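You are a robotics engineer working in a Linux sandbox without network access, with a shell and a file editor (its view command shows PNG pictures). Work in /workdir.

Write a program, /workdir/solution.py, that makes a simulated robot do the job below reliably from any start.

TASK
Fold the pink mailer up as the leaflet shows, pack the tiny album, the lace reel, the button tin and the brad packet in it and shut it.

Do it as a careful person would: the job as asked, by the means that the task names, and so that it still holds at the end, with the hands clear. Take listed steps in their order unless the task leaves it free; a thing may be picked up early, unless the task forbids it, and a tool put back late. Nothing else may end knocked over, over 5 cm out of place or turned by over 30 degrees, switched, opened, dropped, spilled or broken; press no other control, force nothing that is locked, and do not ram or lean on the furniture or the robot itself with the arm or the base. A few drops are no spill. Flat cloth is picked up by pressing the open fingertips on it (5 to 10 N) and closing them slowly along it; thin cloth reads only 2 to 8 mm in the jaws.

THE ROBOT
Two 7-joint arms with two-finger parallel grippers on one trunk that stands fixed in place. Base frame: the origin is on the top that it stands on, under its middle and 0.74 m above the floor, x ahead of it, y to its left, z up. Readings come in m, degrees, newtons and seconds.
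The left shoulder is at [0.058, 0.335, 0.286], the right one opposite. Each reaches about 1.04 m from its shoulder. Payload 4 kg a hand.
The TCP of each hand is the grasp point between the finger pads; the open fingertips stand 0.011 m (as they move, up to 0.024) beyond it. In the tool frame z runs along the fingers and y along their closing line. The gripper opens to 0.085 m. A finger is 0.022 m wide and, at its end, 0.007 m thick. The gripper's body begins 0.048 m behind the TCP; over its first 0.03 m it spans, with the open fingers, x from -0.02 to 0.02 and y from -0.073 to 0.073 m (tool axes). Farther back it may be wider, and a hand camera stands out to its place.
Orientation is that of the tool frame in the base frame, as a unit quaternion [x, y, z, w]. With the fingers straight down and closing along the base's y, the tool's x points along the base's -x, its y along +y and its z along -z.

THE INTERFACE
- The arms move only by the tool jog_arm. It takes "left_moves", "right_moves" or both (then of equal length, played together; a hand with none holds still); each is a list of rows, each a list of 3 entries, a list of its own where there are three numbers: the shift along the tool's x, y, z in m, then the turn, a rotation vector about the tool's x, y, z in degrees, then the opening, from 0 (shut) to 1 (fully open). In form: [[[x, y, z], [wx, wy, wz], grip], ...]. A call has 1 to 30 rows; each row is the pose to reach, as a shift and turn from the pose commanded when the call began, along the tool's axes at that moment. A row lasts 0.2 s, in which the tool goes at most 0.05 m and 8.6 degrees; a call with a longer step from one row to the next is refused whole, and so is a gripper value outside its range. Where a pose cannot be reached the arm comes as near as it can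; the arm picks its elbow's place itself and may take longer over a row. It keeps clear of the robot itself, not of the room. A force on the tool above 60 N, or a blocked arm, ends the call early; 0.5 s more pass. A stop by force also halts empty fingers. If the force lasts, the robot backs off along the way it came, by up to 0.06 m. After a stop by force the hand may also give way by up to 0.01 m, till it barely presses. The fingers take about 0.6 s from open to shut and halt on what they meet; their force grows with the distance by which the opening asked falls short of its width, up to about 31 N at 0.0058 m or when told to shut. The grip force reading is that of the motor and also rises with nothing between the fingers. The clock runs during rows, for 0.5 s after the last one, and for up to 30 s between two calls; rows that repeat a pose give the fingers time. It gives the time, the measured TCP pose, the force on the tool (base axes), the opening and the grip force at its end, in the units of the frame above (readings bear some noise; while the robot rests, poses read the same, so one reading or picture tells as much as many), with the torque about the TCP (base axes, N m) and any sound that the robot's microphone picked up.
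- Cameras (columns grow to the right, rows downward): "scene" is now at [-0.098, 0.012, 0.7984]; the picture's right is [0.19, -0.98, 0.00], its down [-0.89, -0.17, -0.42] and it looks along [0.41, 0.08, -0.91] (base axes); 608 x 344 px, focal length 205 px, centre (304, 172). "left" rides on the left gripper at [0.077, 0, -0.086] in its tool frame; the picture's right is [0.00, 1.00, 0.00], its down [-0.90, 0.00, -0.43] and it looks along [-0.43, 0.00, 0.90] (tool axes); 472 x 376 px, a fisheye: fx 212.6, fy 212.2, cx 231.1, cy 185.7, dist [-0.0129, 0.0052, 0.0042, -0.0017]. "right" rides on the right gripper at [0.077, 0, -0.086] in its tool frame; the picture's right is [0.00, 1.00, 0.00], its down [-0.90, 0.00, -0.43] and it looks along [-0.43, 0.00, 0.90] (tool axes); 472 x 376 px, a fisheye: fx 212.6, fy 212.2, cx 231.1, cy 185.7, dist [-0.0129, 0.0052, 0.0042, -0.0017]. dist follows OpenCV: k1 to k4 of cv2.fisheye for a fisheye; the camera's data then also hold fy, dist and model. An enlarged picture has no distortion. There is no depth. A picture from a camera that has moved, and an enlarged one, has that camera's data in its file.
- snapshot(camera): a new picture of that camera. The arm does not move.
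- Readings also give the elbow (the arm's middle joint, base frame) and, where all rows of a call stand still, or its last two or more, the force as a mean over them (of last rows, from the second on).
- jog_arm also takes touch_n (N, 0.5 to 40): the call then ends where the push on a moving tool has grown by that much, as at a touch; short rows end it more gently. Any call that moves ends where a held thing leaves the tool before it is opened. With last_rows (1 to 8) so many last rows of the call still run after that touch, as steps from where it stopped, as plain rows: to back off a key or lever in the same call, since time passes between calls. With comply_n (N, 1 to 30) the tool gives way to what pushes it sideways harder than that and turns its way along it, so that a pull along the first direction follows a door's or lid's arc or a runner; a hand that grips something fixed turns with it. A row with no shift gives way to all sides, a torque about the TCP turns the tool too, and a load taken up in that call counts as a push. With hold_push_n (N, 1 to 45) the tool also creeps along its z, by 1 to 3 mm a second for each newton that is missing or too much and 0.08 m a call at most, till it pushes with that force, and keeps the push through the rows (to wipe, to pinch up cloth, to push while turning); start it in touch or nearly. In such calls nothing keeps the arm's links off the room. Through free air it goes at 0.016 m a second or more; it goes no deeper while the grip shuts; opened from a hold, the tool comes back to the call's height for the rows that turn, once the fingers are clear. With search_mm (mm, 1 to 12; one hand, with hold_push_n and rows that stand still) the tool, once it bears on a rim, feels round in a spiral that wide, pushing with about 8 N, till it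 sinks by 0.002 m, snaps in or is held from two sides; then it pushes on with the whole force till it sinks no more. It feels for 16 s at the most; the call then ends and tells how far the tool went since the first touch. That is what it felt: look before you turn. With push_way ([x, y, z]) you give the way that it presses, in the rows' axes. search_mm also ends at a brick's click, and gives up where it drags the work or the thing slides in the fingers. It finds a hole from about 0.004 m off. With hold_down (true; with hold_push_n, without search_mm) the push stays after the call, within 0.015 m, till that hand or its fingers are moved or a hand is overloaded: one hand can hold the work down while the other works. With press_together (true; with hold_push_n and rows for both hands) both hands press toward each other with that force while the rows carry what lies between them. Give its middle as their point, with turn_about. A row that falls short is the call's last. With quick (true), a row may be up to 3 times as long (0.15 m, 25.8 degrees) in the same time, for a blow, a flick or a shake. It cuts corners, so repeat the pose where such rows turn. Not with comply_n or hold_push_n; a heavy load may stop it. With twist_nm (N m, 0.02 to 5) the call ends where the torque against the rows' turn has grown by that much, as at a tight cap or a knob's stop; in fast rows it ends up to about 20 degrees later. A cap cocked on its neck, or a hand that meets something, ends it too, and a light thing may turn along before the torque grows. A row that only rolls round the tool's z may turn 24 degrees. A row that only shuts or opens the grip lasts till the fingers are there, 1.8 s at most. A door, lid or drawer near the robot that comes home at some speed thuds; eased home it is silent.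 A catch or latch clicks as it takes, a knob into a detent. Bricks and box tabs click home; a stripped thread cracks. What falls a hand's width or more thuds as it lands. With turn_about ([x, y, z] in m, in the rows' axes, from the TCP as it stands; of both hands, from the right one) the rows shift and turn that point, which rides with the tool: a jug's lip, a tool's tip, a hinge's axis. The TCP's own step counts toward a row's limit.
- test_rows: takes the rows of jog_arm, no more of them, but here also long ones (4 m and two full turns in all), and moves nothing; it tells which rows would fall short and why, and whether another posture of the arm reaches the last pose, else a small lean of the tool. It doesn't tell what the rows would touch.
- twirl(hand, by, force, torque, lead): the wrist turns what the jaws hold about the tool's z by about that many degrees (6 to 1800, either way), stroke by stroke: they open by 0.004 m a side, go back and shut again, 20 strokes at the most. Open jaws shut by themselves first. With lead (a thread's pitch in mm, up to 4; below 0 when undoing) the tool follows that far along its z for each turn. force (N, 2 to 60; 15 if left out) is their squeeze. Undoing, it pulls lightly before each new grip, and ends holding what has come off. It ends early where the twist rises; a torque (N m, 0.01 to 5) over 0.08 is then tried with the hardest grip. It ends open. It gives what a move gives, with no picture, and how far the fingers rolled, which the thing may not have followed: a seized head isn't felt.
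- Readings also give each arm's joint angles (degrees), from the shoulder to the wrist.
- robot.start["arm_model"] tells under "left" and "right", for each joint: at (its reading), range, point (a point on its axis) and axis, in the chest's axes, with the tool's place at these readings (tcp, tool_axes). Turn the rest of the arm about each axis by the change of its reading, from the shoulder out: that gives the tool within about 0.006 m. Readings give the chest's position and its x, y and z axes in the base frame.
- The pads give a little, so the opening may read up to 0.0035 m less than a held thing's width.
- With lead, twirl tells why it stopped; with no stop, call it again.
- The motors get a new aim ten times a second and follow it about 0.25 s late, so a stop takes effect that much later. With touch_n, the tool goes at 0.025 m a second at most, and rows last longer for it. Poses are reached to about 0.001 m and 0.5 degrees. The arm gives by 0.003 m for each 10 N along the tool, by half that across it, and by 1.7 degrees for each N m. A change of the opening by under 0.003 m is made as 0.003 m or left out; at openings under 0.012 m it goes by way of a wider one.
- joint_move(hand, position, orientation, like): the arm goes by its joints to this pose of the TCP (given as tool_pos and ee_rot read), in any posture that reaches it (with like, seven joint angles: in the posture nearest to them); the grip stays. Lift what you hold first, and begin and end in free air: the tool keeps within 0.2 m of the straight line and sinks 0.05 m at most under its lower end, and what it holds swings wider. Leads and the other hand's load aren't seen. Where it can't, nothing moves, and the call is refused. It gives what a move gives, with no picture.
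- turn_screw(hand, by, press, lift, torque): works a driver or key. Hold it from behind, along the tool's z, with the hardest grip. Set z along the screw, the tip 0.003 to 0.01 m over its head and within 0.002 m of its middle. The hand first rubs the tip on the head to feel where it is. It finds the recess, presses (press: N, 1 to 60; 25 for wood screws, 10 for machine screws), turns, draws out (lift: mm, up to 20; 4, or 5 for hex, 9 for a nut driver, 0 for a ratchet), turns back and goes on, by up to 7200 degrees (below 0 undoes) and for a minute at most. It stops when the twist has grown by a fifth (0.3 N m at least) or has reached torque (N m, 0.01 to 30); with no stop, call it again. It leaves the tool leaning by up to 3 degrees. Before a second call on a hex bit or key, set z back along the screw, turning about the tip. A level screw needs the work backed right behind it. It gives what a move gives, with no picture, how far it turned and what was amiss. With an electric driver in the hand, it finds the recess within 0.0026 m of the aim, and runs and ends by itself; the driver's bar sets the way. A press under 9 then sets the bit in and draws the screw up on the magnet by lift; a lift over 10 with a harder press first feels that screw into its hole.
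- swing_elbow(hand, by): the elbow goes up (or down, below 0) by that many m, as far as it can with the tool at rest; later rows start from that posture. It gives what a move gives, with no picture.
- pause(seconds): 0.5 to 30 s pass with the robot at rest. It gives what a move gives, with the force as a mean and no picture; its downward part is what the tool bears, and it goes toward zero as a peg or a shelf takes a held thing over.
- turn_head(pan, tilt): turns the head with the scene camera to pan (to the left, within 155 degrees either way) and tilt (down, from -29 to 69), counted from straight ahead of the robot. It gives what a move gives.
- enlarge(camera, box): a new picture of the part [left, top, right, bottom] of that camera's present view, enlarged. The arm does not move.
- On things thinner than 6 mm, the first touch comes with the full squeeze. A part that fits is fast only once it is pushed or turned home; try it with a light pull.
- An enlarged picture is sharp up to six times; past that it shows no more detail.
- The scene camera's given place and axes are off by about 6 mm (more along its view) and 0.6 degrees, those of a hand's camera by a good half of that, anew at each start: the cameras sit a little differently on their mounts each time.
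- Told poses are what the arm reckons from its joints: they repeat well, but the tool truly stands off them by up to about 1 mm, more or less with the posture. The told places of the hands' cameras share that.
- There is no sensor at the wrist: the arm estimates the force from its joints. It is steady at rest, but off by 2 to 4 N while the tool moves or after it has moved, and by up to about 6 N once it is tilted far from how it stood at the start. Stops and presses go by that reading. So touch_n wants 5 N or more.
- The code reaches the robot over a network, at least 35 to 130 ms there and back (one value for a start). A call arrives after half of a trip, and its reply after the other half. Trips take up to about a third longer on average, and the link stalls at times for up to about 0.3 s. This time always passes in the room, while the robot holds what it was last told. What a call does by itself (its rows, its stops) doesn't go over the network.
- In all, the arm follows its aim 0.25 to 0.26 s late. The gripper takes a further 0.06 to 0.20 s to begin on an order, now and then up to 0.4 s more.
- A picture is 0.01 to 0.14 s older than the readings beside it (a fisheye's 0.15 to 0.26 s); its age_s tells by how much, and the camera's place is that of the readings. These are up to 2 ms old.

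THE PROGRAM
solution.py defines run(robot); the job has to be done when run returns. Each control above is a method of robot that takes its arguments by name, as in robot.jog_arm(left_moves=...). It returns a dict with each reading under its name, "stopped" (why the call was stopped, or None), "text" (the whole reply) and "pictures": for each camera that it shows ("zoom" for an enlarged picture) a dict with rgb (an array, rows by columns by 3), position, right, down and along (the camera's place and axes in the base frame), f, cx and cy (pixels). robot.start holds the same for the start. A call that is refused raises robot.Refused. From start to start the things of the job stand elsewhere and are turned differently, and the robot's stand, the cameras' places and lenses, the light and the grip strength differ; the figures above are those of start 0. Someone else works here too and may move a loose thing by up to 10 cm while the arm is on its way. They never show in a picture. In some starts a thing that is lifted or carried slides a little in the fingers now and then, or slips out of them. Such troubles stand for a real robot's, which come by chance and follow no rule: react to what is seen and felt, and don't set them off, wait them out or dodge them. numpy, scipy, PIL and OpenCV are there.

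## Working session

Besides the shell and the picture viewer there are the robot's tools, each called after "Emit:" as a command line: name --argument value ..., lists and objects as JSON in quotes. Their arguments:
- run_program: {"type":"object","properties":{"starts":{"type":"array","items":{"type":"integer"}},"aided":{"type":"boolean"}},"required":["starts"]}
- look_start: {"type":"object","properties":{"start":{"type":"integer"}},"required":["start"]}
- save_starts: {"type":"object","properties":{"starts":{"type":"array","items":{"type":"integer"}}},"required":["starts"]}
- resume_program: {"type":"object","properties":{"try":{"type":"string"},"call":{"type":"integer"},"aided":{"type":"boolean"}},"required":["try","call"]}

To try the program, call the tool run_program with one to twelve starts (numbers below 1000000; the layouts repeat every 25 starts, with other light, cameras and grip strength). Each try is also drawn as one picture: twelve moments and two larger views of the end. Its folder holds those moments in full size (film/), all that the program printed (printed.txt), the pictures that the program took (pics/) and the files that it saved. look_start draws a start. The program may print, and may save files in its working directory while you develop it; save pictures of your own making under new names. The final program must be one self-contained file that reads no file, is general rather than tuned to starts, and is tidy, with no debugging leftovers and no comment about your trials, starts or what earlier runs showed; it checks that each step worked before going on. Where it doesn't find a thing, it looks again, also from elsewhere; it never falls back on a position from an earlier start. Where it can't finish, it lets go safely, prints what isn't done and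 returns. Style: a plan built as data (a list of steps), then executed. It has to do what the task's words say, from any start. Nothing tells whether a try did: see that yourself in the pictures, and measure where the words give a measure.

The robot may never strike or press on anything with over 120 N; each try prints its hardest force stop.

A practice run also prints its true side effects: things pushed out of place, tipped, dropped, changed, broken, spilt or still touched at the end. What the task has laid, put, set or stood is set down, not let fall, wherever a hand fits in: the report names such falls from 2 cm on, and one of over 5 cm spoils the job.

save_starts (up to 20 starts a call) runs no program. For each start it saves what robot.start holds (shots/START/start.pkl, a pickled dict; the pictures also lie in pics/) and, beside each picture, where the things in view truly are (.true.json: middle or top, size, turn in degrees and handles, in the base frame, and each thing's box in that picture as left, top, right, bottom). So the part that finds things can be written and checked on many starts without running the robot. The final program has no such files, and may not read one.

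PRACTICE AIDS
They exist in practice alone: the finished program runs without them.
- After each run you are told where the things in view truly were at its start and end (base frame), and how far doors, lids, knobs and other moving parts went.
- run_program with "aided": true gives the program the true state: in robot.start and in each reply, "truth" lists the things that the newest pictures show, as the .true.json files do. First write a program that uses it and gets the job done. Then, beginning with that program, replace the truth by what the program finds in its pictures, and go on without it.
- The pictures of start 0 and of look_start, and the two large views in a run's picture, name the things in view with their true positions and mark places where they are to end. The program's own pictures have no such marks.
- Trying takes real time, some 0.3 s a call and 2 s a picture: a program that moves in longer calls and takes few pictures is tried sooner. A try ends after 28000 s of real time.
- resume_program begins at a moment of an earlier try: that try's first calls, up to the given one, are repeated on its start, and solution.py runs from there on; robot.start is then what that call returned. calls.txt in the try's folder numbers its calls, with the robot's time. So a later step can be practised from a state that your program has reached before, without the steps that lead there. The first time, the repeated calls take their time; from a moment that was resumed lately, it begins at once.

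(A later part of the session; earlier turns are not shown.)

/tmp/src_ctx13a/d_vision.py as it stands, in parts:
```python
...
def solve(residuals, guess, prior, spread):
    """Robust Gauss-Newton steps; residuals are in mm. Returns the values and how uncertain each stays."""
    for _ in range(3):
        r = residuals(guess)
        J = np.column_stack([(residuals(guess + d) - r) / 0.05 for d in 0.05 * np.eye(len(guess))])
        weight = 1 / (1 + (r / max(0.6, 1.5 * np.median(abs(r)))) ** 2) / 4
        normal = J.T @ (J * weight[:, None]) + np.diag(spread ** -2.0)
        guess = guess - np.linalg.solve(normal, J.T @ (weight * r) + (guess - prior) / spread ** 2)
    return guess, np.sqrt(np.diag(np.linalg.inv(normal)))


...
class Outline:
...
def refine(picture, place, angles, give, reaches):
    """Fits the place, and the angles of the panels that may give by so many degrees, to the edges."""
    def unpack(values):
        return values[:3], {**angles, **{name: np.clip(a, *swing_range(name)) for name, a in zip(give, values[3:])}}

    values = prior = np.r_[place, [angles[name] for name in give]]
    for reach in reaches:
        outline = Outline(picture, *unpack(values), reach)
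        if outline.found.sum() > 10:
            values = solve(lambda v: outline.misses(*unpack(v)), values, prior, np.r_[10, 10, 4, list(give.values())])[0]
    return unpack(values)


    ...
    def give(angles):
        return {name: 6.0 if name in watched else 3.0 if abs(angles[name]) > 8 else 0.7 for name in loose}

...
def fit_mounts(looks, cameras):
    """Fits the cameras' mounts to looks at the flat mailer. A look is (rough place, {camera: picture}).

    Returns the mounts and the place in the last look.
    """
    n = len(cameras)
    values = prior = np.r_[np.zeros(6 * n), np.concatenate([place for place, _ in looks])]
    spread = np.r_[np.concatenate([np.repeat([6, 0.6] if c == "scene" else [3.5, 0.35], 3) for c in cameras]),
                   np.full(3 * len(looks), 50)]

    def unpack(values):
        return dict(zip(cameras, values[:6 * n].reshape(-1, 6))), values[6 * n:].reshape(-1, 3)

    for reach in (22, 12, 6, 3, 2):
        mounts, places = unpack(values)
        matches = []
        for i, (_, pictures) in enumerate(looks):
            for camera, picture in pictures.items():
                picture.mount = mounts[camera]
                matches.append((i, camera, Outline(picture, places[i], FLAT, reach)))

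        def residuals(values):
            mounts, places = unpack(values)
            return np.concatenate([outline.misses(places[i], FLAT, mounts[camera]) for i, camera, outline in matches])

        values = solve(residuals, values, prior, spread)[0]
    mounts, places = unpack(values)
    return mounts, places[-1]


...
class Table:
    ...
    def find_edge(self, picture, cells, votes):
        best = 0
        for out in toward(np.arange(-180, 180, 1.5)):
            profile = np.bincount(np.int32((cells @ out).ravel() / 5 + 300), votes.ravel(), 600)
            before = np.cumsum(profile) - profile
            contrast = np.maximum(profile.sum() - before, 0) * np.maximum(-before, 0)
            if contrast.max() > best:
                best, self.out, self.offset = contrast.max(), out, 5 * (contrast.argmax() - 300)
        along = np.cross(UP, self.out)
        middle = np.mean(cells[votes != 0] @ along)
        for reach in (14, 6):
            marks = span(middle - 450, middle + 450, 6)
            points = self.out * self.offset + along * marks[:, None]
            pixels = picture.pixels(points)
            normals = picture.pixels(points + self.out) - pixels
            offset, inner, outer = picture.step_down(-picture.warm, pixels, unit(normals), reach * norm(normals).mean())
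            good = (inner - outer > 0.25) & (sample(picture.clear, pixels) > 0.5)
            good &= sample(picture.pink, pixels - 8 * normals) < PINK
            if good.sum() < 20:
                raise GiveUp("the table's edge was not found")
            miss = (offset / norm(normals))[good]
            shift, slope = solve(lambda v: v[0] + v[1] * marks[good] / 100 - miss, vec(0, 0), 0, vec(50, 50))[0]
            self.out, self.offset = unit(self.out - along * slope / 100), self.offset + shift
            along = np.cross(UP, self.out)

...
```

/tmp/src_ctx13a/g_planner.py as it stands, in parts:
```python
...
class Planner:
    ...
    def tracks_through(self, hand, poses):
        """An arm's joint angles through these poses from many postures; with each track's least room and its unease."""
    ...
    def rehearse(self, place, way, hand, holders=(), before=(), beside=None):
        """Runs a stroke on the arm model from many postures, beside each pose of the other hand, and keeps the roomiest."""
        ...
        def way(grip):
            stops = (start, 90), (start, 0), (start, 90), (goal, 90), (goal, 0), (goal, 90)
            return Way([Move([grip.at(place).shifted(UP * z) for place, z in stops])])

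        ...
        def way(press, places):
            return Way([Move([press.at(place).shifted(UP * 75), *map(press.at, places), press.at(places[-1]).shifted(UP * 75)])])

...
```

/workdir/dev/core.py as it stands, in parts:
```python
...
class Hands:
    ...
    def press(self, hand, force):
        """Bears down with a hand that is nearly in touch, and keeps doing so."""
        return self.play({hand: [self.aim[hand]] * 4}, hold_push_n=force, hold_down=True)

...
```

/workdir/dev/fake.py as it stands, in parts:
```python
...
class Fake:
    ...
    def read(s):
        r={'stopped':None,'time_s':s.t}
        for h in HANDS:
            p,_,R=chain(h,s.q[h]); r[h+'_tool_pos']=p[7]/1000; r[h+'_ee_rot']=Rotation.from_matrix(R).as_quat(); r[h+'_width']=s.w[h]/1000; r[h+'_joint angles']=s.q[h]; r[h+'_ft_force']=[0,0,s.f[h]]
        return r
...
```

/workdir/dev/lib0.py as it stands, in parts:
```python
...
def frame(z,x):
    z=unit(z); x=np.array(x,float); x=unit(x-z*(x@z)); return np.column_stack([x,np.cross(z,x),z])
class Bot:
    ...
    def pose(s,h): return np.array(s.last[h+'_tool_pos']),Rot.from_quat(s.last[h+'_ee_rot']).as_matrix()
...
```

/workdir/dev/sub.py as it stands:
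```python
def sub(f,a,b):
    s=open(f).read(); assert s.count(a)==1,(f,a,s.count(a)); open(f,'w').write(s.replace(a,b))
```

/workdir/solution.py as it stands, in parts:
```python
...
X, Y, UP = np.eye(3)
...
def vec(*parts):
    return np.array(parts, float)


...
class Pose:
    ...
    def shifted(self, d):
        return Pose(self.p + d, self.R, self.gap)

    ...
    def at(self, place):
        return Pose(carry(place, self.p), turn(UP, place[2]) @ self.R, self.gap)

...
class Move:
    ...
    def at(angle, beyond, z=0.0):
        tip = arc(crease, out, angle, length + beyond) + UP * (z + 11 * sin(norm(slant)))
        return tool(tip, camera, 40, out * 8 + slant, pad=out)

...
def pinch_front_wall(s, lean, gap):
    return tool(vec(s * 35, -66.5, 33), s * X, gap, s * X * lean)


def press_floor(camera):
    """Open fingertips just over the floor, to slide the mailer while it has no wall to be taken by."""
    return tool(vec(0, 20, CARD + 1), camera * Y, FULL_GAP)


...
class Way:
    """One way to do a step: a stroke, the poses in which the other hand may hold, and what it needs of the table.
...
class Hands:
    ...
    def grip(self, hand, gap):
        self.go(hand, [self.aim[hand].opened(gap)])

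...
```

```bash
cd /workdir; cat src/f_strokes.py
```

```text
# ---------------------------------------------------------------- strokes, in the mailer's frame
# Each begins and ends in free air. s is the side that the hand works from: -1 left, 1 right.
# A crease springs back by about half, so flaps are folded far past their place and held there a moment.

ROLL_AT = 2.0


@dataclass
class Move:
    poses: list
    step: float = 48.0      # the longest way in a row
    dwell: float = 0.0      # seconds of rest afterwards
    press: float = 0.0      # if given, the hand bears down with this force all the while


def hook(crease, out, length, camera, end, slant=0 * X):
    """Presses a pad on the cut edge of a flat flap and lifts it by that, so that it stays off the table."""
    def at(angle, beyond, z=0.0):
        tip = arc(crease, out, angle, length + beyond) + UP * (z + 11 * sin(norm(slant)))
        return tool(tip, camera, 40, out * 8 + slant, pad=out)

    return [Move([at(0, 12, 60), at(0, 7, 6)]), Move([at(0, 6, 2), at(0, 6)], 3),
            Move([at(0, -11)] * 2 + [at(a, -11) for a in span(5, end, 5)], 5),
            Move([at(a, -11) for a in span(end, 60, 10)] + [at(55, 12), at(50, 32), at(50, 32, 40)], 20)]


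def push_front_wall(s, x, aside, outward, start, end, dwell):
    def at(angle, radius=50):
        lean = s * X * aside - Y * max(outward, np.interp(angle, [60, 130], [22, 0]))
        normal = arc(0 * X, -Y, angle - 90, 1)
        return touching(tool(arc(vec(s * x, -66.5, 1.5), -Y, angle, radius) + normal * 1.5, s * X, 0, lean), normal)

    outside = at(start).shifted(-Y * 25)
    return [Move([outside.shifted(UP * 70), outside]), Move([at(a) for a in span(start, end, 10)], 20, dwell),
            Move([at(a) for a in span(end, 70, 15)] + [at(70, 100)])]


def push_back_wall(s, start, end, dwell, leave):
    """Comes in from the side, under the lid where it hangs over the table's edge, and sweeps it up clear of the wing."""
    def at(angle):
        up, back = arc(0 * X, Y, angle, 1), arc(0 * X, Y, angle - 90, 1)
        rise, tilt = np.interp(angle, [0, 45, 100, 150], [0, 18, 35, 20]), np.interp(angle, [0, 45, 90, 150], [-22, 10, 25, 62])
        body = (s * X * cos(rise) + up * sin(rise)) * cos(tilt) + back * sin(tilt)
        touch = vec(s * 80, 66.5, 1.5) + up * np.interp(angle, [25, 90, 125], [155, 100, 52]) + back * 1.5
        return touching(aimed(touch, -body, back), back)

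    before, after = at(start).shifted(s * X * 100), at(leave).shifted(s * X * 100)
    return [Move([before.shifted(UP * max(20, 60 - before.tip[2])), before]),
            Move([at(a) for a in span(start, end, 8)], dwell=dwell),
            Move([at(a) for a in span(end, leave, 10)] + [after, after.shifted(UP * 30 + s * X * 20)])]


def swing(s, w, angle):
    """For a flap on an upright crease of the front (w = -1) or back (1): the way it points and the way it moves."""
    return s * X * cos(angle) - w * Y * sin(angle), -s * X * sin(angle) - w * Y * cos(angle)


def fold_ear(s, w):
    """The hand turns with the ear, so that its flat side passes the lid and the other ear."""
    def at(angle, radius=42, z=14):
        along, ahead = swing(s, w, angle)
        if w > 0:
            lean = s * X * np.interp(angle, [0, 60, 150], [45, 40, 16]) - Y * np.interp(angle, [0, 90, 150], [0, 10, 20])
            z += np.interp(angle, [40, 120], [18, 0])
        else:
            lean = s * X * 8 - ahead * 10
        camera = swing(s, 1, np.interp(angle, [0, 90], [0, 90]))[0]
        return touching(tool(vec(s * 105, w * 66.5, z) + along * radius - ahead * 2, camera, 0, lean), -ahead)

    start, entry = (-40, [at(-40, 110, 70), at(-40, 110)]) if w > 0 else (-68, [at(-68, 42, 105)])
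    return [Move(entry + [at(a) for a in span(start, 155, 15)], dwell=3),
            Move([at(a) for a in span(155, 60, 15)] + [at(60, 42, 60), at(60, 60, 100)])]


def latch_side_wall(s):
    """Squeezes the inner wall against the outer one, leans over, and presses the ridge with the palm.

    A tight grip sets the tabs over their slots; once they are started, a looser one lets them slide home and click.
    """
    def at(gap, z, lean=36, x=105.0):
        pose = tool(vec(s * x, ROLL_AT, z), -Y, gap, -Y * lean)
        return pose.shifted(pose.R[:, 2] * 18)

    closing = [at(36, 49, 6, 92.5), at(28, 46, 6, 96.5), at(20, 44, 6, 100.5), at(14, 43, 6), at(14, 43, 6), at(14, 43)]
    push = [Move([at(14, 28)] * 6 + [at(0, 28)] * 4, press=15), Move([at(0, 28)] * 9 + [at(8, 28)] * 7, press=44)]
    return [Move(closing), Move([at(14, 28)], 4), *push, *push, Move([at(8, 44)] + [at(36, 52)] * 3 + [at(36, 145)])]


def roll_side_wall(s):
    """Stands the side up and rolls its inner wall over the ears."""
    out = s * X

    def lift(angle):
        lean = out * np.interp(angle, [30, 100], [45, 22]) - Y * np.interp(angle, [20, 70], [0, 6])
        return tool(arc(vec(s * 108.4, ROLL_AT, 0), out, angle, 112), -Y, 0, lean, pad=-out, back=9)

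    def roll(angle, gap):
        touch = arc(vec(s * 105, ROLL_AT, 70), out, angle, 45) + arc(0 * X, out, angle - 90, 3)
        lean = out * np.interp(angle, [90, 180, 230], [25, 5, 0]) - Y * 6
        return tool(touch, -Y, gap, lean, pad=-out, back=9 * np.clip(2 * sin(angle), 0, 1))

    outside = lift(8.3).shifted(out * 45)
    rolling = ((140, 0), (155, 10), (160, 35), (165, 62), (185, 62), (200, 60), (215, 54), (228, 46))
    return [Move([outside.shifted(UP * 60), outside]),
            Move([lift(a) for a in span(8.3, 105, 7)], 22),
            Move([roll(*state) for state in rolling], 10)] + latch_side_wall(s)


def reroll_side_wall(s):
    """For a side that has sprung open again: the outer finger stands it up, then the inner one sweeps the inner wall down."""
    def at(angle, lean, gap):
        return tool(arc(vec(s * 110, ROLL_AT, 0), s * X, angle, 56), -Y, gap, s * X * lean - Y * 6, pad=s * X)

    states = ((25, 55, 85), (60, 42, 85), (90, 25, 70), (90, 0, 44))
    outside = at(*states[0]).shifted(s * X * 30)
    return [Move([outside.shifted(UP * 80), outside]), Move([at(*state) for state in states], 12)] + latch_side_wall(s)


def on_lid(lid, from_tuck=0.0):
    """A point on the lid's middle line, this far short of the tuck's crease; the lid stands upright at 0 and is shut at 90."""
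    return vec(0, 66.5, 66.5) + lid_way(lid) * (129.7 - from_tuck)


def lid_way(angle):
    return UP * cos(angle) - Y * sin(angle)


def bend_tuck(s):
    """Pinches the tuck from the side and twists it about its crease."""
    def at(angle, gap, beside=0):
        return aimed(on_lid(-3) + lid_way(angle) * 30 + s * X * (64 + beside), -s * X, -lid_way(angle), gap)

    return [Move([at(0, 40, 70), at(0, 40)] + [at(0, 0)] * 4 + [at(a, 0) for a in span(0, 122, 7)]),
            Move([at(a, 0) for a in span(122, 65, 7)] + [at(65, 30)] * 3 + [at(65, 30, 110)])]


def fold_wing(s, lid):
    """Pushes low down and far out, so that the wing's crease yields before the lid's; the lid still gives a little."""
    def at(angle, beyond=0):
        along, ahead = swing(s, 1, angle)
        radius, height = np.interp(angle, [0, 90, 130], [49, 46, 44]) + beyond, np.interp(angle, [60, 130], [44, 55])
        tipped = turn(X, lid + np.interp(angle, [0, 30, 70, 110], [0, 8, 8, 0]))
        lean = s * X * np.interp(angle, [0, 90], [30, 45]) - Y * np.interp(angle, [0, 90, 150], [0, 10 + lid / 2, 30 + lid / 2])
        return tool(vec(s * 97, 66.5, 66.5) + tipped @ (UP * height + along * radius - ahead * 13), s * X, 0, lean)

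    return [Move([at(-45, 65)] + [at(a) for a in span(-45, 176, 12)], dwell=4),
            Move([at(a) for a in span(176, 60, 12)] + [at(60, 55)])]


def shut_lid(s):
    """Tips the lid forward, straddles its corner to bend the tuck behind the front wall, and pushes it home."""
    def rear_pad(lid, from_tuck, gap, lean):
        return tool(on_lid(lid, from_tuck) + lid_way(lid - 90) * 1.5 - s * X * 25, s * X, gap, Y * lean, pad=Y)

    def straddle(lid, tuck, on_tuck):
        rear = on_lid(lid, 45) + lid_way(lid - 90) * 1.5
        front = on_lid(lid) + lid_way(lid + tuck) * on_tuck + lid_way(lid + tuck - 90) * 1.5
        lean = np.degrees(np.arctan2(rear[2] - front[2], rear[1] - front[1]))
        return tool((rear + front) / 2 - s * X * 25, s * X, norm(rear - front), -Y * lean)

    first, last = rear_pad(-16, 25, 85, 20), rear_pad(93, 30, 65, 8)
    return [Move([first.shifted(UP * 95), first]),
            Move([rear_pad(a, 25, 85, 20) for a in span(-16, 32, 6)], 15),
            Move([straddle(32, 63, 45)], 8),
            Move([straddle(a, 63, 42) for a in span(32, 45, 5)]
                 + [straddle(45, a, np.interp(a, [60, 110], [42, 33])) for a in span(63, 110, 5)], 15),
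            Move([straddle(a, 110, 33) for a in span(50, 73, 5)]
                 + [rear_pad(72, 45, 56, -10), rear_pad(72, 40, 65, 0)] + [rear_pad(a, 30, 65, 8) for a in span(73, 93, 5)], 6),
            Move([last.shifted(UP * 100)], 25)]


def pinch_front_wall(s, lean, gap):
    return tool(vec(s * 35, -66.5, 33), s * X, gap, s * X * lean)


def press_floor(camera):
    """Open fingertips just over the floor, to slide the mailer while it has no wall to be taken by."""
    return tool(vec(0, 20, CARD + 1), camera * Y, FULL_GAP)


def pinch_leaflet(camera):
    """Open fingers round the middle of the leaflet's top edge, in its easel's frame."""
    return tool(on_leaflet(0, EASEL[2] / sin(EASEL_LEAN) - 24), camera * X, FULL_GAP, Y * (90 - EASEL_LEAN))


@functools.cache
def holders(x, y, ways, leans):
    """Shut fingers just over flat card, to hold the mailer down, leaning these ways by these angles."""
    return [touching(tool(vec(x, y, CARD + 1), toward(way), 0, toward(way) * lean), UP) for lean in leans for way in ways]


def wall_holder(s, camera):
    """The lower pad of a slanted hand just over a finished side wall."""
    return tool(vec(s * 106, 0, 71), camera, 35, s * X * 55, pad=-s * X)


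def set_in(slot, camera, lean, gap, z=0.0):
    """The grip on a good that lies at its slot, or this far over it."""
    return tool(vec(*slot, CARD + GRIP_HEIGHT + z), camera, gap, -Y * lean)


# ---------------------------------------------------------------- the plan

@dataclass
class Way:
    """One way to do a step: a stroke, the poses in which the other hand may hold, and what it needs of the table.

    `when` names a panel and the range of its angle that the stroke is made for.
    """
    moves: list
    holders: list = field(default_factory=list)
    on_table: list = field(default_factory=list)
    off_table: list = field(default_factory=list)
    grip: tuple = None
    when: tuple = ("floor", -1, 1)
    last_resort: bool = False

    def suits(self, angles):
        panel, low, high = self.when
        return low <= angles[panel] < high

    @property
    def poses(self):
        return [pose for move in self.moves for pose in move.poses]


@dataclass
class Step:
    """A fold is done once its panels stand at their `least` angles, from which they may then sag by `slack`.

    `leaves` are the angles that it should leave, and `mishaps` others that it may.
    A packing step is done once its good lies in the mailer.
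    """
    name: str
    ways: list
    least: dict = field(default_factory=dict)
    leaves: dict = field(default_factory=dict)
    slack: float = 8.0
    good: str = None
    needed: bool = True
    mishaps: tuple = ()


def make_plan(first):
    """The steps in the leaflet's order; `first` is the side that goes first."""
    both = (first, -first)

    def near_back(s):
        return holders(s * 45, 50, (90, 45, 135, 0, 180), (16, 33))

    def inside(s, x=52, y=-8):
        return holders(s * x, y, (90 - s * 90,), (10, 22))

    @functools.cache
    def on_wall(s):
        return [wall_holder(s, Y), wall_holder(s, -Y)]

    def beyond_edge(s):
        return [(s * 70, 130), (s * 280, 130)]

    def ears(wall, angle):
        return {f"{side} {wall} ear": angle for side in SIDES.values()}

    front_pushes = ((60, 15, 0), (60, 10, 25), (50, 35, 12), (10, 0, 0), (10, 0, 28))
    plan = [
        Step("hook the front wall up",
             [Way(hook(vec(s * x, -66.5, 0), -Y, 65, c * X, 110, s * X * slant), near_back(s), last_resort=slant > 0)
              for x, slant in ((45, 0), (75, 13)) for s in both for c in both],
             {"front wall": 36}, {"front wall": 52}),
        Step("fold the front wall",
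             [Way(push_front_wall(-s, *push, 30, 172, 5), near_back(s)) for push in front_pushes for s in both],
             {"front wall": 82}, {"front wall": 92, **ears("front", -40)}, 25),
        Step("lift the back wall",
             [Way(push_back_wall(s, -18, 100, 0, 15), inside(-s, 30, -10), [], beyond_edge(s)) for s in both], {"back wall": 28}, {"back wall": 42}),
        Step("fold the back wall",
             [Way(push_back_wall(s, 10, 158, 22, 60), holders(-s * 212, 0, (90 + s * 90, 90, -90), (8, 25)),
                  [(-s * 212, 20)], beyond_edge(s)) for s in both],
             {"back wall": 82}, {"back wall": 90, "lid": -3, **ears("back", -12)}, 25),
    ]
    for s in both:
        for w, wall in ((1, "back"), (-1, "front")):
            ear = f"{SIDES[s]} {wall} ear"
            plan.append(Step(f"fold the {ear} in", [Way(fold_ear(s, w), inside(-s))], {ear: 62}, {ear: 88}))
    plan += [
        Step("square the front wall", [Way(push_front_wall(s, 60, 15, 0, 60, 102, 0.5), inside(-s)) for s in both],
             {"front wall": 86}, {"front wall": 90}, needed=False),
    ]
    for s in both:
        outer, top, inner = (f"{SIDES[s]} {part}" for part in ("outer wall", "wall top", "inner wall"))
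        flap = [(s * 244, 0)]
        plan += [
            Step(f"hook the {inner} up", [Way(hook(vec(s * 176.6, 0, 0), s * X, 68, -Y, 60), inside(-s), flap)], {inner: 14}, {inner: 24}),
            Step(f"roll the {SIDES[s]} side in",
                 [Way(roll_side_wall(s), inside(-s), when=(inner, -90, 50)), Way(reroll_side_wall(s), inside(-s), when=(inner, 50, 180))],
                 {outer: 84, top: 65}, dict.fromkeys((outer, top, inner, "front wall", "back wall"), 89),
                 mishaps=({outer: 50, top: 37, inner: 70}, {outer: 14, top: 10, inner: 75})),
        ]
    for name, good in GOODS.items():
        stops = ((good.slot[0], -45), CARRY_HEIGHT + 10), (good.slot, CARRY_HEIGHT), (good.slot, 0)
        ways = [Way([Move([set_in(spot, c * Y, lean, good.width + 7, z) for spot, z in stops])], grip=(c, lean))
                for c, lean in good.grips]
        plan.append(Step(f"pack the {name}", ways, good=name))
    plan.append(Step("bend the tuck", [Way(bend_tuck(s), on_wall(-s)) for s in both], {"tuck": 50}, {"tuck": 63}))
    for s in both:
        wing = f"{SIDES[s]} wing"
        ways = [Way(fold_wing(s, lid), on_wall(-s), when=("lid", low, high)) for lid, low, high in ((0, -90, 8), (15, 8, 22), (29, 22, 180))]
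        plan.append(Step(f"fold the {wing} in", ways, {wing: 83}, {wing: 91}))
    plan.append(Step("shut the lid", [Way(shut_lid(s), on_wall(-s)) for s in both], {"lid": 88, "tuck": 78}, {"lid": 91, "tuck": 90}))
    return plan
```

```bash
cd /workdir; cat src/g_planner.py
```

```text
# ---------------------------------------------------------------- where to do each step

DRAG_COST = 1.0
HOLDER_HEIGHTS = (90, 45, 12, 0)
PINCHES = [(hand, s, lean) for hand in HANDS for s in SIDES for lean in (0, 22, -22)]


def key_poses(poses, count=7):
    """A few poses whose wrists lie as far apart as can be."""
    wrists, keys = np.array([p.p - p.R[:, 2] * HAND for p in poses]), [0]
    while len(keys) < min(count, len(poses)):
        keys.append(norm(wrists[:, None] - wrists[keys]).min(1).argmax())
    return [poses[i] for i in keys]


def berth(hand, posture, table):
    """A resting posture, turned in as far as tall things ask; straight ahead as long as these aren't known."""
    turned = np.array([np.r_[q[0] + a, q[1:]] for q in (posture, PARKED) for a in range(0, 50, 5)])
    if table is None:
        return turned[np.argmax(turned[:, 0] >= 0)]
    rolled = turned[:, None] + np.outer(np.arange(0, 360, 45), np.eye(7)[6])
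    return turned[table.arm_room(arm_balls(hand, rolled)).min(1).clip(max=35).argmax()]


def post_room(points):
    """How far points lie from the trunk and the arms' bases, seen from above."""
    return np.min([norm(points[..., :2] - post[:2]) for post in (0 * X, *SHOULDER.values())], 0) - 55


def penalty(room):
    return np.where(room < 0, np.inf, np.clip(1 - room / 40, 0, 1) ** 2)


@dataclass
class Choice:
    """A way to do a step, with the hand and postures in which it was rehearsed."""
    room: float
    place: np.ndarray
    way: Way
    hand: str
    track: np.ndarray
    holder: Pose = None
    holder_track: np.ndarray = None

    @property
    def joints(self):
        return self.track[0]

    @property
    def cost(self):
        """What comes on top of the quick estimates if the rehearsal was a close thing."""
        return 3.5 * np.clip(1 - self.room / 20, 0, 1)


@dataclass
class Hold:
    """A hand that bears down on the mailer: its pose in the mailer's frame, and its posture."""
    hand: str
    pose: Pose
    joints: np.ndarray


class Planner:
    """Finds places on the table at which the arms can do the steps, and ways to drag the mailer there."""

    def __init__(self, table, eye, goods, leaflet_home):
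        self.table, self.eye, self.goods, self.leaflet_home = table, eye, goods, leaflet_home
        steps = grid(span(70, 430, 20), span(-600, 600, 20), np.arange(0, 360, 10))
        places = table.out * (table.offset - steps[..., :1]) + np.cross(UP, table.out) * steps[..., 1:2]
        places[..., 2] = wrap(heading(table.out) - 90 + steps[..., 2])
        usable = (places[..., 0] > 100) & (norm(places[..., :2]) < 720)
        index = np.where(usable, np.cumsum(usable).reshape(usable.shape) - 1, -1)
        pairs = [(index[:-1], index[1:]), (index[:, :-1], index[:, 1:]), (index, np.roll(index, 1, 2))]
        links = np.concatenate([np.c_[a.ravel(), b.ravel()] for a, b in pairs])
        self.places, self.links = places[usable], links[(links >= 0).all(1)]

    @staticmethod
    def distance(a, b):
        return norm(np.concatenate([(a - b)[..., :2], 3 * wrap(a - b)[..., 2:]], -1))

    def nearest(self, place):
        return self.distance(self.places, place).argmin()

    def arms_at(self, hand, places, poses):
        """rough_arm, among the tall things, for poses of the mailer's frame at each of its places."""
        tcp, fingers = np.array([p.p for p in poses]), np.array([p.R[:, 2] for p in poses])
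        room, balls = rough_arm(hand, carry(places, tcp), carry(places * UP, fingers))
        return np.minimum(room, self.table.headroom(balls).min(-1) - 70), balls

    def holder_rooms(self, places, way, hand):
        """A quick estimate, for each place and holder, of the room that the other arm has."""
        balls = self.arms_at(hand, places, key_poses(way.poses))[1]
        room, other = self.arms_at(OTHER[hand], places, way.holders)
        return np.minimum(room, norm(balls.reshape(len(places), 1, 4 * balls.shape[1], 1, 3) - other[:, :, None]).min((-1, -2)) - 96)

    def tracks_through(self, hand, poses):
        """An arm's joint angles through these poses from many postures; with each track's least room and its unease."""
        starts, rows = postures_for(hand, poses[0]), rows_through(poses[0], poses)
        tracks = np.concatenate([starts[:, None], follow(hand, starts, rows[1:])], 1)
        strayed = norm(chain(hand, tracks)[0][:, :, 7] - np.array([row.p for row in rows])).max(1) > 3
        tracks = tracks[:, np.unique(np.linspace(0, len(rows) - 1, 24).astype(int))]
        room = np.minimum(self_room(hand, tracks), self.table.arm_room(arm_balls(hand, tracks)) - 12)
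        return tracks, np.where(strayed, -99, room.min(1)), posture_unease(tracks).mean(1)

    def hidden(self, places, angles):
        """How much of the mailer the arms' bases and upper arms hide from the head."""
        rays = (carry(places, outline_cloud(angles)[::4]) - self.eye) * vec(1, 1, 0)
        posts = [(shoulder - self.eye) * vec(1, 1, 0) for shoulder in SHOULDER.values()]
        return sum(((norm(np.cross(unit(rays), post)) < 62) & (rays @ post > post @ post)).mean(-1) for post in posts)

    def sight_room(self, places, angles, good):
        """How far the mailer is from hiding a good from the head."""
        sight = unit(good * vec(1, 1, 0) - self.eye)
        return norm(np.cross(carry(places, cloud(angles)[::5]) - self.eye, sight)).min(-1) - 25

    def lying_room(self, places, angles):
        """How far the mailer is from other things, from the robot and from tipping over the edge."""
        points = outline_cloud(angles)
        low, raised = carry(places, points[points[:, 2] < 40]), carry(places, points[points[:, 2] > 12][::3])
        goods = [GOODS[name].distance(uncarry(spot.place, low[:, ::2])).min(-1) for name, spot in self.goods.items() if not spot.packed]
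        return np.min([self.table.room(low).min(-1), self.table.inside(carry(places, cloud(angles).mean(0))),
                       post_room(raised).min(-1, initial=np.inf), *goods], 0)

    def way_room(self, places, way, hand):
        """A quick estimate of the room that the arms have for a way, at each place."""
        room = np.full(len(places), 60.0)
        if way.on_table:
            room[self.table.inside(carry(places, flat_points(way.on_table))).min(-1) < 4] = -99
        if way.off_table:
            room[self.table.inside(carry(places, flat_points(way.off_table))).max(-1) > -4] = -99
        low = np.concatenate([p.p + HAND_BALLS[:, :3] @ p.R.T for p in way.poses + way.holders])
        low = low[low[:, 2] - np.resize(HAND_BALLS[:, 3], len(low)) < 28]
        live = np.flatnonzero(room > 0)
        if len(low):
            low = low[np.unique(np.round(low[:, :2] / 30), axis=0, return_index=True)[1]]
            room[live] = np.minimum(room[live], 2 * (self.table.room(carry(places[live], low)).min(-1) - 12))
            live = np.flatnonzero(room > 0)
        room[live] = np.minimum(room[live], self.arms_at(hand, places[live], key_poses(way.poses))[0].min(-1))
        if way.holders:
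            live = live[room[live] > -10]
            room[live] = np.minimum(room[live], self.holder_rooms(places[live], way, hand).max(-1))
        return room

    def step_cost(self, places, step, options, angles):
        """What it costs to do a step at each place, given its options (way, hand)."""
        begun = {panel: a + (step.leaves.get(panel, a) - a) / 4 for panel, a in angles.items()}
        room = np.minimum(self.lying_room(places, angles), self.lying_room(places, begun))
        cost = penalty(2 * (room - 4)) + np.clip((320 - norm(places[:, :2])) / 50, 0, 3)
        if "lid" in step.least and self.leaflet_home is not None:
            cost += penalty(easel_room(self.leaflet_home, carry(places, outline_cloud(angles))).min(-1) - 20)
        if step.good:
            good = self.goods[step.good].place
            apart = norm((carry(places, outline_cloud(angles)) - good)[..., :2]).min(-1)
            cost += 3 * penalty(apart / 2.8) + 4 * (apart < GOODS[step.good].width / 2 + 38)
            cost += 3 * penalty(self.sight_room(places, angles, good)).clip(max=1)
        live = np.flatnonzero(np.isfinite(cost))
        cost[live] += penalty(np.max([self.way_room(places[live], *option) for option in options], 0)) if options else 0
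        askew = 1 - cos(places[:, 2] + 90 - heading(places - self.eye))
        return cost + 0.1 * askew + 3 * np.maximum(askew - 0.6, 0) + 12 * np.maximum(self.hidden(places, angles) - 0.12, 0)

    def look_ahead(self, plan, options, angles):
        """For each step and place: the cost of doing it there and all the rest, and of the rest alone."""
        angles, costs = dict(angles), []
        for step in plan:
            costs.append(self.step_cost(self.places, step, options(step, angles), angles) if angles["front wall"] > 80 else 0)
            angles.update(step.leaves)
        table, rest = {}, np.zeros(len(self.places))
        for step, cost in zip(plan[::-1], costs[::-1]):
            table[step.name] = (cost + rest, rest)
            rest = np.minimum(cost + rest, DRAG_COST + np.min(cost + rest))
        return table

    def rehearse(self, place, way, hand, holders=(), before=(), beside=None):
        """Runs a stroke on the arm model from many postures, beside each pose of the other hand, and keeps the roomiest."""
        poses = list(before) + [pose.at(place) for pose in way.poses]
        tracks, room, unease = self.tracks_through(hand, poses)
        balls = arm_balls(hand, tracks)
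        room = np.minimum(room, (self.table.clearance(balls[:, :, -8:]) - 70).min((1, 2)))
        best, other = None, OTHER[hand]
        beside = berth(other, TUCKED, self.table) if beside is None else beside
        for pose in holders or [None]:
            others, other_room, other_unease = (beside[None, None], np.inf, 0) if pose is None else self.tracks_through(
                other, [pose.at(place).shifted(UP * z) for z in HOLDER_HEIGHTS])
            apart = gaps(balls[:, None], ARM_RADII, arm_balls(other, others[:, -1])[None, :, None], ARM_RADII).min(-1)
            rooms = np.minimum(np.minimum(room[:, None], apart), other_room)
            i, j = np.unravel_index((np.minimum(rooms, 45) - unease[:, None] - other_unease).argmax(), rooms.shape)
            if best is None or rooms[i, j] > best.room + 10 and best.room < 30:
                best = Choice(rooms[i, j], place, way, hand, tracks[i], pose, others[j])
        return best

    def choose(self, place, options, hold=None):
        """The best of the options (way, hand) at this place; keeping the hold that is on counts for one."""
        def keeps(way, hand):
            return bool(hold) and hold.hand != hand and any(pose is hold.pose for pose in way.holders)

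        rooms = [self.way_room(place[None], *option)[0] for option in options]
        order = sorted(range(len(options)), key=lambda i: -rooms[i] - 30 * keeps(*options[i]))
        order = [options[i] for i in order if rooms[i] > -40]
        best = None
        for way, hand in [o for o in order if not o[0].last_resort][:8] + [o for o in order if o[0].last_resort]:
            if way.last_resort and best and best.room > 5 and not best.way.last_resort:
                break
            choice = keeps(way, hand) and self.rehearse(place, way, hand, beside=hold.joints)
            if not choice or choice.room < 22:
                ranks = np.argsort(-np.minimum(self.holder_rooms(place[None], way, hand)[0], 60), kind="stable") if way.holders else []
                anew = self.rehearse(place, way, hand, [way.holders[i] for i in ranks[:4]])
                choice = choice if choice and choice.room > anew.room - 5 else anew
            if best is None or choice.room > best.room + 5:
                best = choice
            if best.room > 20:
                break
        return best if best and best.room > 0 else None

    def leaflet_carry(self, start, goal):
        """The roomiest rehearsal of lifting the leaflet from one place to another; its poses are in the base frame."""
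        def way(grip):
            stops = (start, 90), (start, 0), (start, 90), (goal, 90), (goal, 0), (goal, 90)
            return Way([Move([grip.at(place).shifted(UP * z) for place, z in stops])])

        return max((self.rehearse(0 * X, way(pinch_leaflet(c)), hand) for hand in HANDS for c in SIDES), key=lambda choice: choice.room)

    def leaflet_berth(self, start, mailer):
        """The free place, farthest from the mailer and the table's edge, to which the leaflet can be carried; or None."""
        places = grid(span(200, 700, 20), span(-600, 600, 20), np.arange(-180, 180, 10)).reshape(-1, 3)
        places = places[np.max([self.arms_at(hand, places, [pinch_leaflet(1)])[0][:, 0] for hand in HANDS], 0) > 30]
        feet = carry(places, EASEL_FOOT)
        free = np.minimum(self.table.room(feet), self.table.headroom(feet)).min(-1) > 15
        apart = np.minimum(norm((feet - mailer)[..., :2]), self.table.inside(feet)).min(-1)
        for i in sorted(np.flatnonzero(free & (apart > 300)), key=lambda i: -apart[i]):
            swept = carry(self.between(start, places[i], 20)[1:], EASEL_FOOT)
            if min(self.table.headroom(swept).min(), post_room(swept).min()) > 10 and self.leaflet_carry(start, places[i]).room > 15:
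                return places[i]
        return None

    def slide(self, place, angles, step, options):
        """For a mailer that is still flat: the rehearsal of sliding it to a place nearby where the step can be done, or None."""
        def way(press, places):
            return Way([Move([press.at(place).shifted(UP * 75), *map(press.at, places), press.at(places[-1]).shifted(UP * 75)])])

        near = self.places[self.distance(self.places, place) < 150]
        for goal in near[np.argsort(self.step_cost(near, step, options, angles) + self.distance(near, place) / 100)[:12]]:
            choice, places = self.choose(goal, options), self.between(place, goal, 10)
            if choice and choice.room > 12 and self.lying_room(places, angles).min() > 8:
                slides = [self.rehearse(0 * X, way(press_floor(c), places), hand) for hand in HANDS for c in SIDES]
                if max(slide.room for slide in slides) > 5:
                    return max(slides, key=lambda slide: slide.room)
        return None

    def pinch_room(self, places, pinch):
        hand, s, lean = pinch
        pose = pinch_front_wall(s, lean, 0)
        room, balls = self.arms_at(hand, places, [pose, pose.shifted(UP * 80)])
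        twist = wrap(places[:, 2] + heading(s * X) - heading(balls[:, 0, 1] - SHOULDER[hand]))
        return np.minimum(room.min(-1), 3 * (158 - abs(twist)))

    def route(self, place, angles, goal_cost, options, limit):
        """The first drag (pinch, places, rehearsal) of the cheapest way to where one of the options can be done.

        Returns None if that, with the goal's own cost, isn't under the limit.
        """
        pinches = list(PINCHES)
        while pinches and (leg := self.first_leg(place, angles, goal_cost, options, limit, pinches)):
            (hand, s, lean), path = leg
            places = np.concatenate([path[:1]] + [self.between(a, b, 20)[1:] for a, b in zip(path, path[1:])])
            grip, over = pinch_front_wall(s, lean, 0), pinch_front_wall(s, lean, 0).shifted(UP * 75)
            choice = self.rehearse(place, Way([]), hand, before=[over.at(place), *map(grip.at, places), over.at(places[-1])])
            if choice.room > 3:
                return (s, lean), places[1:], choice
            pinches.remove(leg[0])
        return None

    def first_leg(self, place, angles, goal_cost, options, limit, pinches):
        def toll(places):
            return 1 + (np.maximum(28 - self.lying_room(places, angles), 0) / 5) ** 2

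        n, (a, b), here = len(self.places), self.links.T, self.nearest(place)
        tolls = toll(self.places)
        edges = []
        for layer, pinch in enumerate(pinches, 1):
            room = self.pinch_room(self.places, pinch)
            room[here] = min(self.pinch_room(place[None], pinch)[0], room[here] + 20)
            price = tolls + 4 * penalty(room) + (pinch[2] != 0) / 4
            cost = self.distance(self.places[a], self.places[b]) * (price[a] + price[b]) / 3000
            ok, stops = np.isfinite(cost), np.flatnonzero((room > 0) & ((tolls < 8) | (np.arange(n) == here)))
            edges += [np.c_[a[ok] + layer * n, b[ok] + layer * n, cost[ok]],
                      np.c_[stops, stops + layer * n, DRAG_COST / 2 + penalty(room[stops]) / 4]]
        edges = np.concatenate(edges)
        graph = sparse.csr_matrix((edges[:, 2], edges[:, :2].T.astype(int)), shape=(n * (len(pinches) + 1),) * 2)
        spent, came_from = dijkstra(graph, directed=False, indices=here, return_predecessors=True)
        total, nodes = spent[:n] + goal_cost, []
        total[self.distance(self.places, place) < 15] = np.inf
        for _ in range(20):
            goal = total.argmin()
            if total[goal] >= limit:
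                break
            choice = self.choose(self.places[goal], options)
            if choice and total[goal] + choice.cost < limit:
                limit, nodes = total[goal] + choice.cost, [goal]
            total[self.distance(self.places, self.places[goal]) < 35] = np.inf
        if not nodes:
            return None
        while nodes[0] != here:
            nodes.insert(0, came_from[nodes[0]])
        if len(nodes) == 1:
            return max(pinches, key=lambda pinch: self.pinch_room(place[None], pinch)[0]), [place, self.places[here]]
        leg = list(itertools.takewhile(lambda node: node >= n, nodes[1:]))
        pinch = pinches[leg[0] // n - 1]
        return pinch, self.straighten([place] + [self.places[node % n] for node in leg[len(leg) > 1:]],
                                      lambda places: toll(places) + 4 * penalty(self.pinch_room(places, pinch)))

    def between(self, a, b, step):
        return a + np.r_[(b - a)[:2], wrap(b - a)[2]] * span(0, 1, step / max(self.distance(a, b), step))[:, None]

    def straighten(self, path, price):
        def cost(a, b):
            return self.distance(a, b) * price(self.between(a, b, 8)).mean()

        spent = np.r_[0, np.cumsum([min(cost(a, b), 1e5) for a, b in zip(path, path[1:])])]
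        kept = [0]
        while kept[-1] < len(path) - 1:
            i = kept[-1]
            kept.append(next(j for j in range(len(path) - 1, i, -1) if j == i + 1 or cost(path[i], path[j]) <= spent[j] - spent[i]))
        return [path[i] for i in kept]
```

```bash
cd /workdir/src; python3 - <<'E'
exec(open('/workdir/dev/sub.py').read())
sub('d_vision.py','''    """Robust Gauss-Newton steps; residuals are in mm. Returns the values and how uncertain each stays."""''','''    """Robust Gauss-Newton steps from a guess, held to a prior by its spread; residuals are in mm."""''')
sub('d_vision.py','    return guess, np.sqrt(np.diag(np.linalg.inv(normal)))','    return guess')
sub('d_vision.py','np.r_[10, 10, 4, list(give.values())])[0]','np.r_[10, 10, 4, list(give.values())])')
sub('d_vision.py','solve(residuals, values, prior, spread)[0]','solve(residuals, values, prior, spread)')
sub('d_vision.py','vec(0, 0), 0, vec(50, 50))[0]','vec(0, 0), 0, vec(50, 50))')
sub('g_planner.py','def rehearse(self, place, way, hand, holders=(), before=(), beside=None):','def rehearse(self, place, way, hand, holders=(), beside=None):')
sub('g_planner.py','''        poses = list(before) + [pose.at(place) for pose in way.poses]
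        tracks, room, unease = self.tracks_through(hand, poses)
''','''        tracks, room, unease = self.tracks_through(hand, [pose.at(place) for pose in way.poses])
''')
sub('g_planner.py','''            grip, over = pinch_front_wall(s, lean, 0), pinch_front_wall(s, lean, 0).shifted(UP * 75)
            choice = self.rehearse(place, Way([]), hand, before=[over.at(place), *map(grip.at, places), over.at(places[-1])])
''','''            choice = self.rehearse_move(pinch_front_wall(s, lean, 0), places, hand)
''')
sub('g_planner.py','''        def way(press, places):
            return Way([Move([press.at(place).shifted(UP * 75), *map(press.at, places), press.at(places[-1]).shifted(UP * 75)])])

''','')
sub('g_planner.py','self.rehearse(0 * X, way(press_floor(c), places), hand)','self.rehearse_move(press_floor(c), places, hand)')
sub('g_planner.py','''    def choose(self, place, options, hold=None):''','''    def rehearse_move(self, grip, places, hand):
        """Rehearses coming down to a grip, taking the mailer through these places and rising; the poses are in the base frame."""
        over = grip.shifted(UP * 75)
        return self.rehearse(0 * X, Way([Move([over.at(places[0]), *map(grip.at, places), over.at(places[-1])])]), hand)

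    def choose(self, place, options, hold=None):''')
E
grep -n "solve(" *.py | cut -c1-170; cd ..; python3 dev/build.py; awk 'length>135 {print FILENAME": "FNR": "length}' src/*.py; python3 - <<'E'
import ast,re,collections
s=open('/workdir/solution.py').read(); t=ast.parse(s)
names=collections.Counter(re.findall(r'\w+',s))
for n in ast.walk(t):
    if isinstance(n,(ast.FunctionDef,ast.ClassDef)) and names[n.name]<2 and not n.name.startswith('__'): print('unused def',n.name)
    if isinstance(n,ast.FunctionDef):
        used={m.id for m in ast.walk(n) if isinstance(m,ast.Name) and isinstance(m.ctx,ast.Load)}
        for a in n.args.args:
            if a.arg not in used and a.arg!='self': print('unused arg',n.name,a.arg)
        for m in ast.walk(n):
            if isinstance(m,ast.Name) and isinstance(m.ctx,ast.Store) and m.id not in used and m.id!='_': print('unused local',n.name,m.id)
for n in t.body:
    if isinstance(n,ast.Assign):
        for m in ast.walk(n.targets[0]):
            if isinstance(m,ast.Name) and names[m.id]<2: print('unused const',m.id)
    if isinstance(n,(ast.Import,ast.ImportFrom)):
        for a in n.names:
            if names[a.asname or a.name]<2: print('unused import',a.name)
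E
```

```text
b_arm.py:75:            push = np.linalg.solve(Jt.transpose(0, 2, 1) @ Jt + 1e-4 * np.eye(6), miss[..., None] * share)
d_vision.py:69:def solve(residuals, guess, prior, spread):
d_vision.py:76:        guess = guess - np.linalg.solve(normal, J.T @ (weight * r) + (guess - prior) / spread ** 2)
d_vision.py:184:            values = solve(lambda v: outline.misses(*unpack(v)), values, prior, np.r_[10, 10, 4, list(give.values())])
d_vision.py:260:        values = solve(residuals, values, prior, spread)
d_vision.py:350:            shift, slope = solve(lambda v: v[0] + v[1] * marks[good] / 100 - miss, vec(0, 0), 0, vec(50, 50))
2258 lines
src/d_vision.py: 140: 141
src/e_goods.py: 33: 140
src/e_goods.py: 103: 139
src/e_goods.py: 108: 137
src/f_strokes.py: 274: 149
src/f_strokes.py: 292: 139
src/f_strokes.py: 294: 138
src/f_strokes.py: 306: 141
src/g_planner.py: 120: 136
src/g_planner.py: 224: 136
src/i_job.py: 31: 139
src/i_job.py: 329: 139
```

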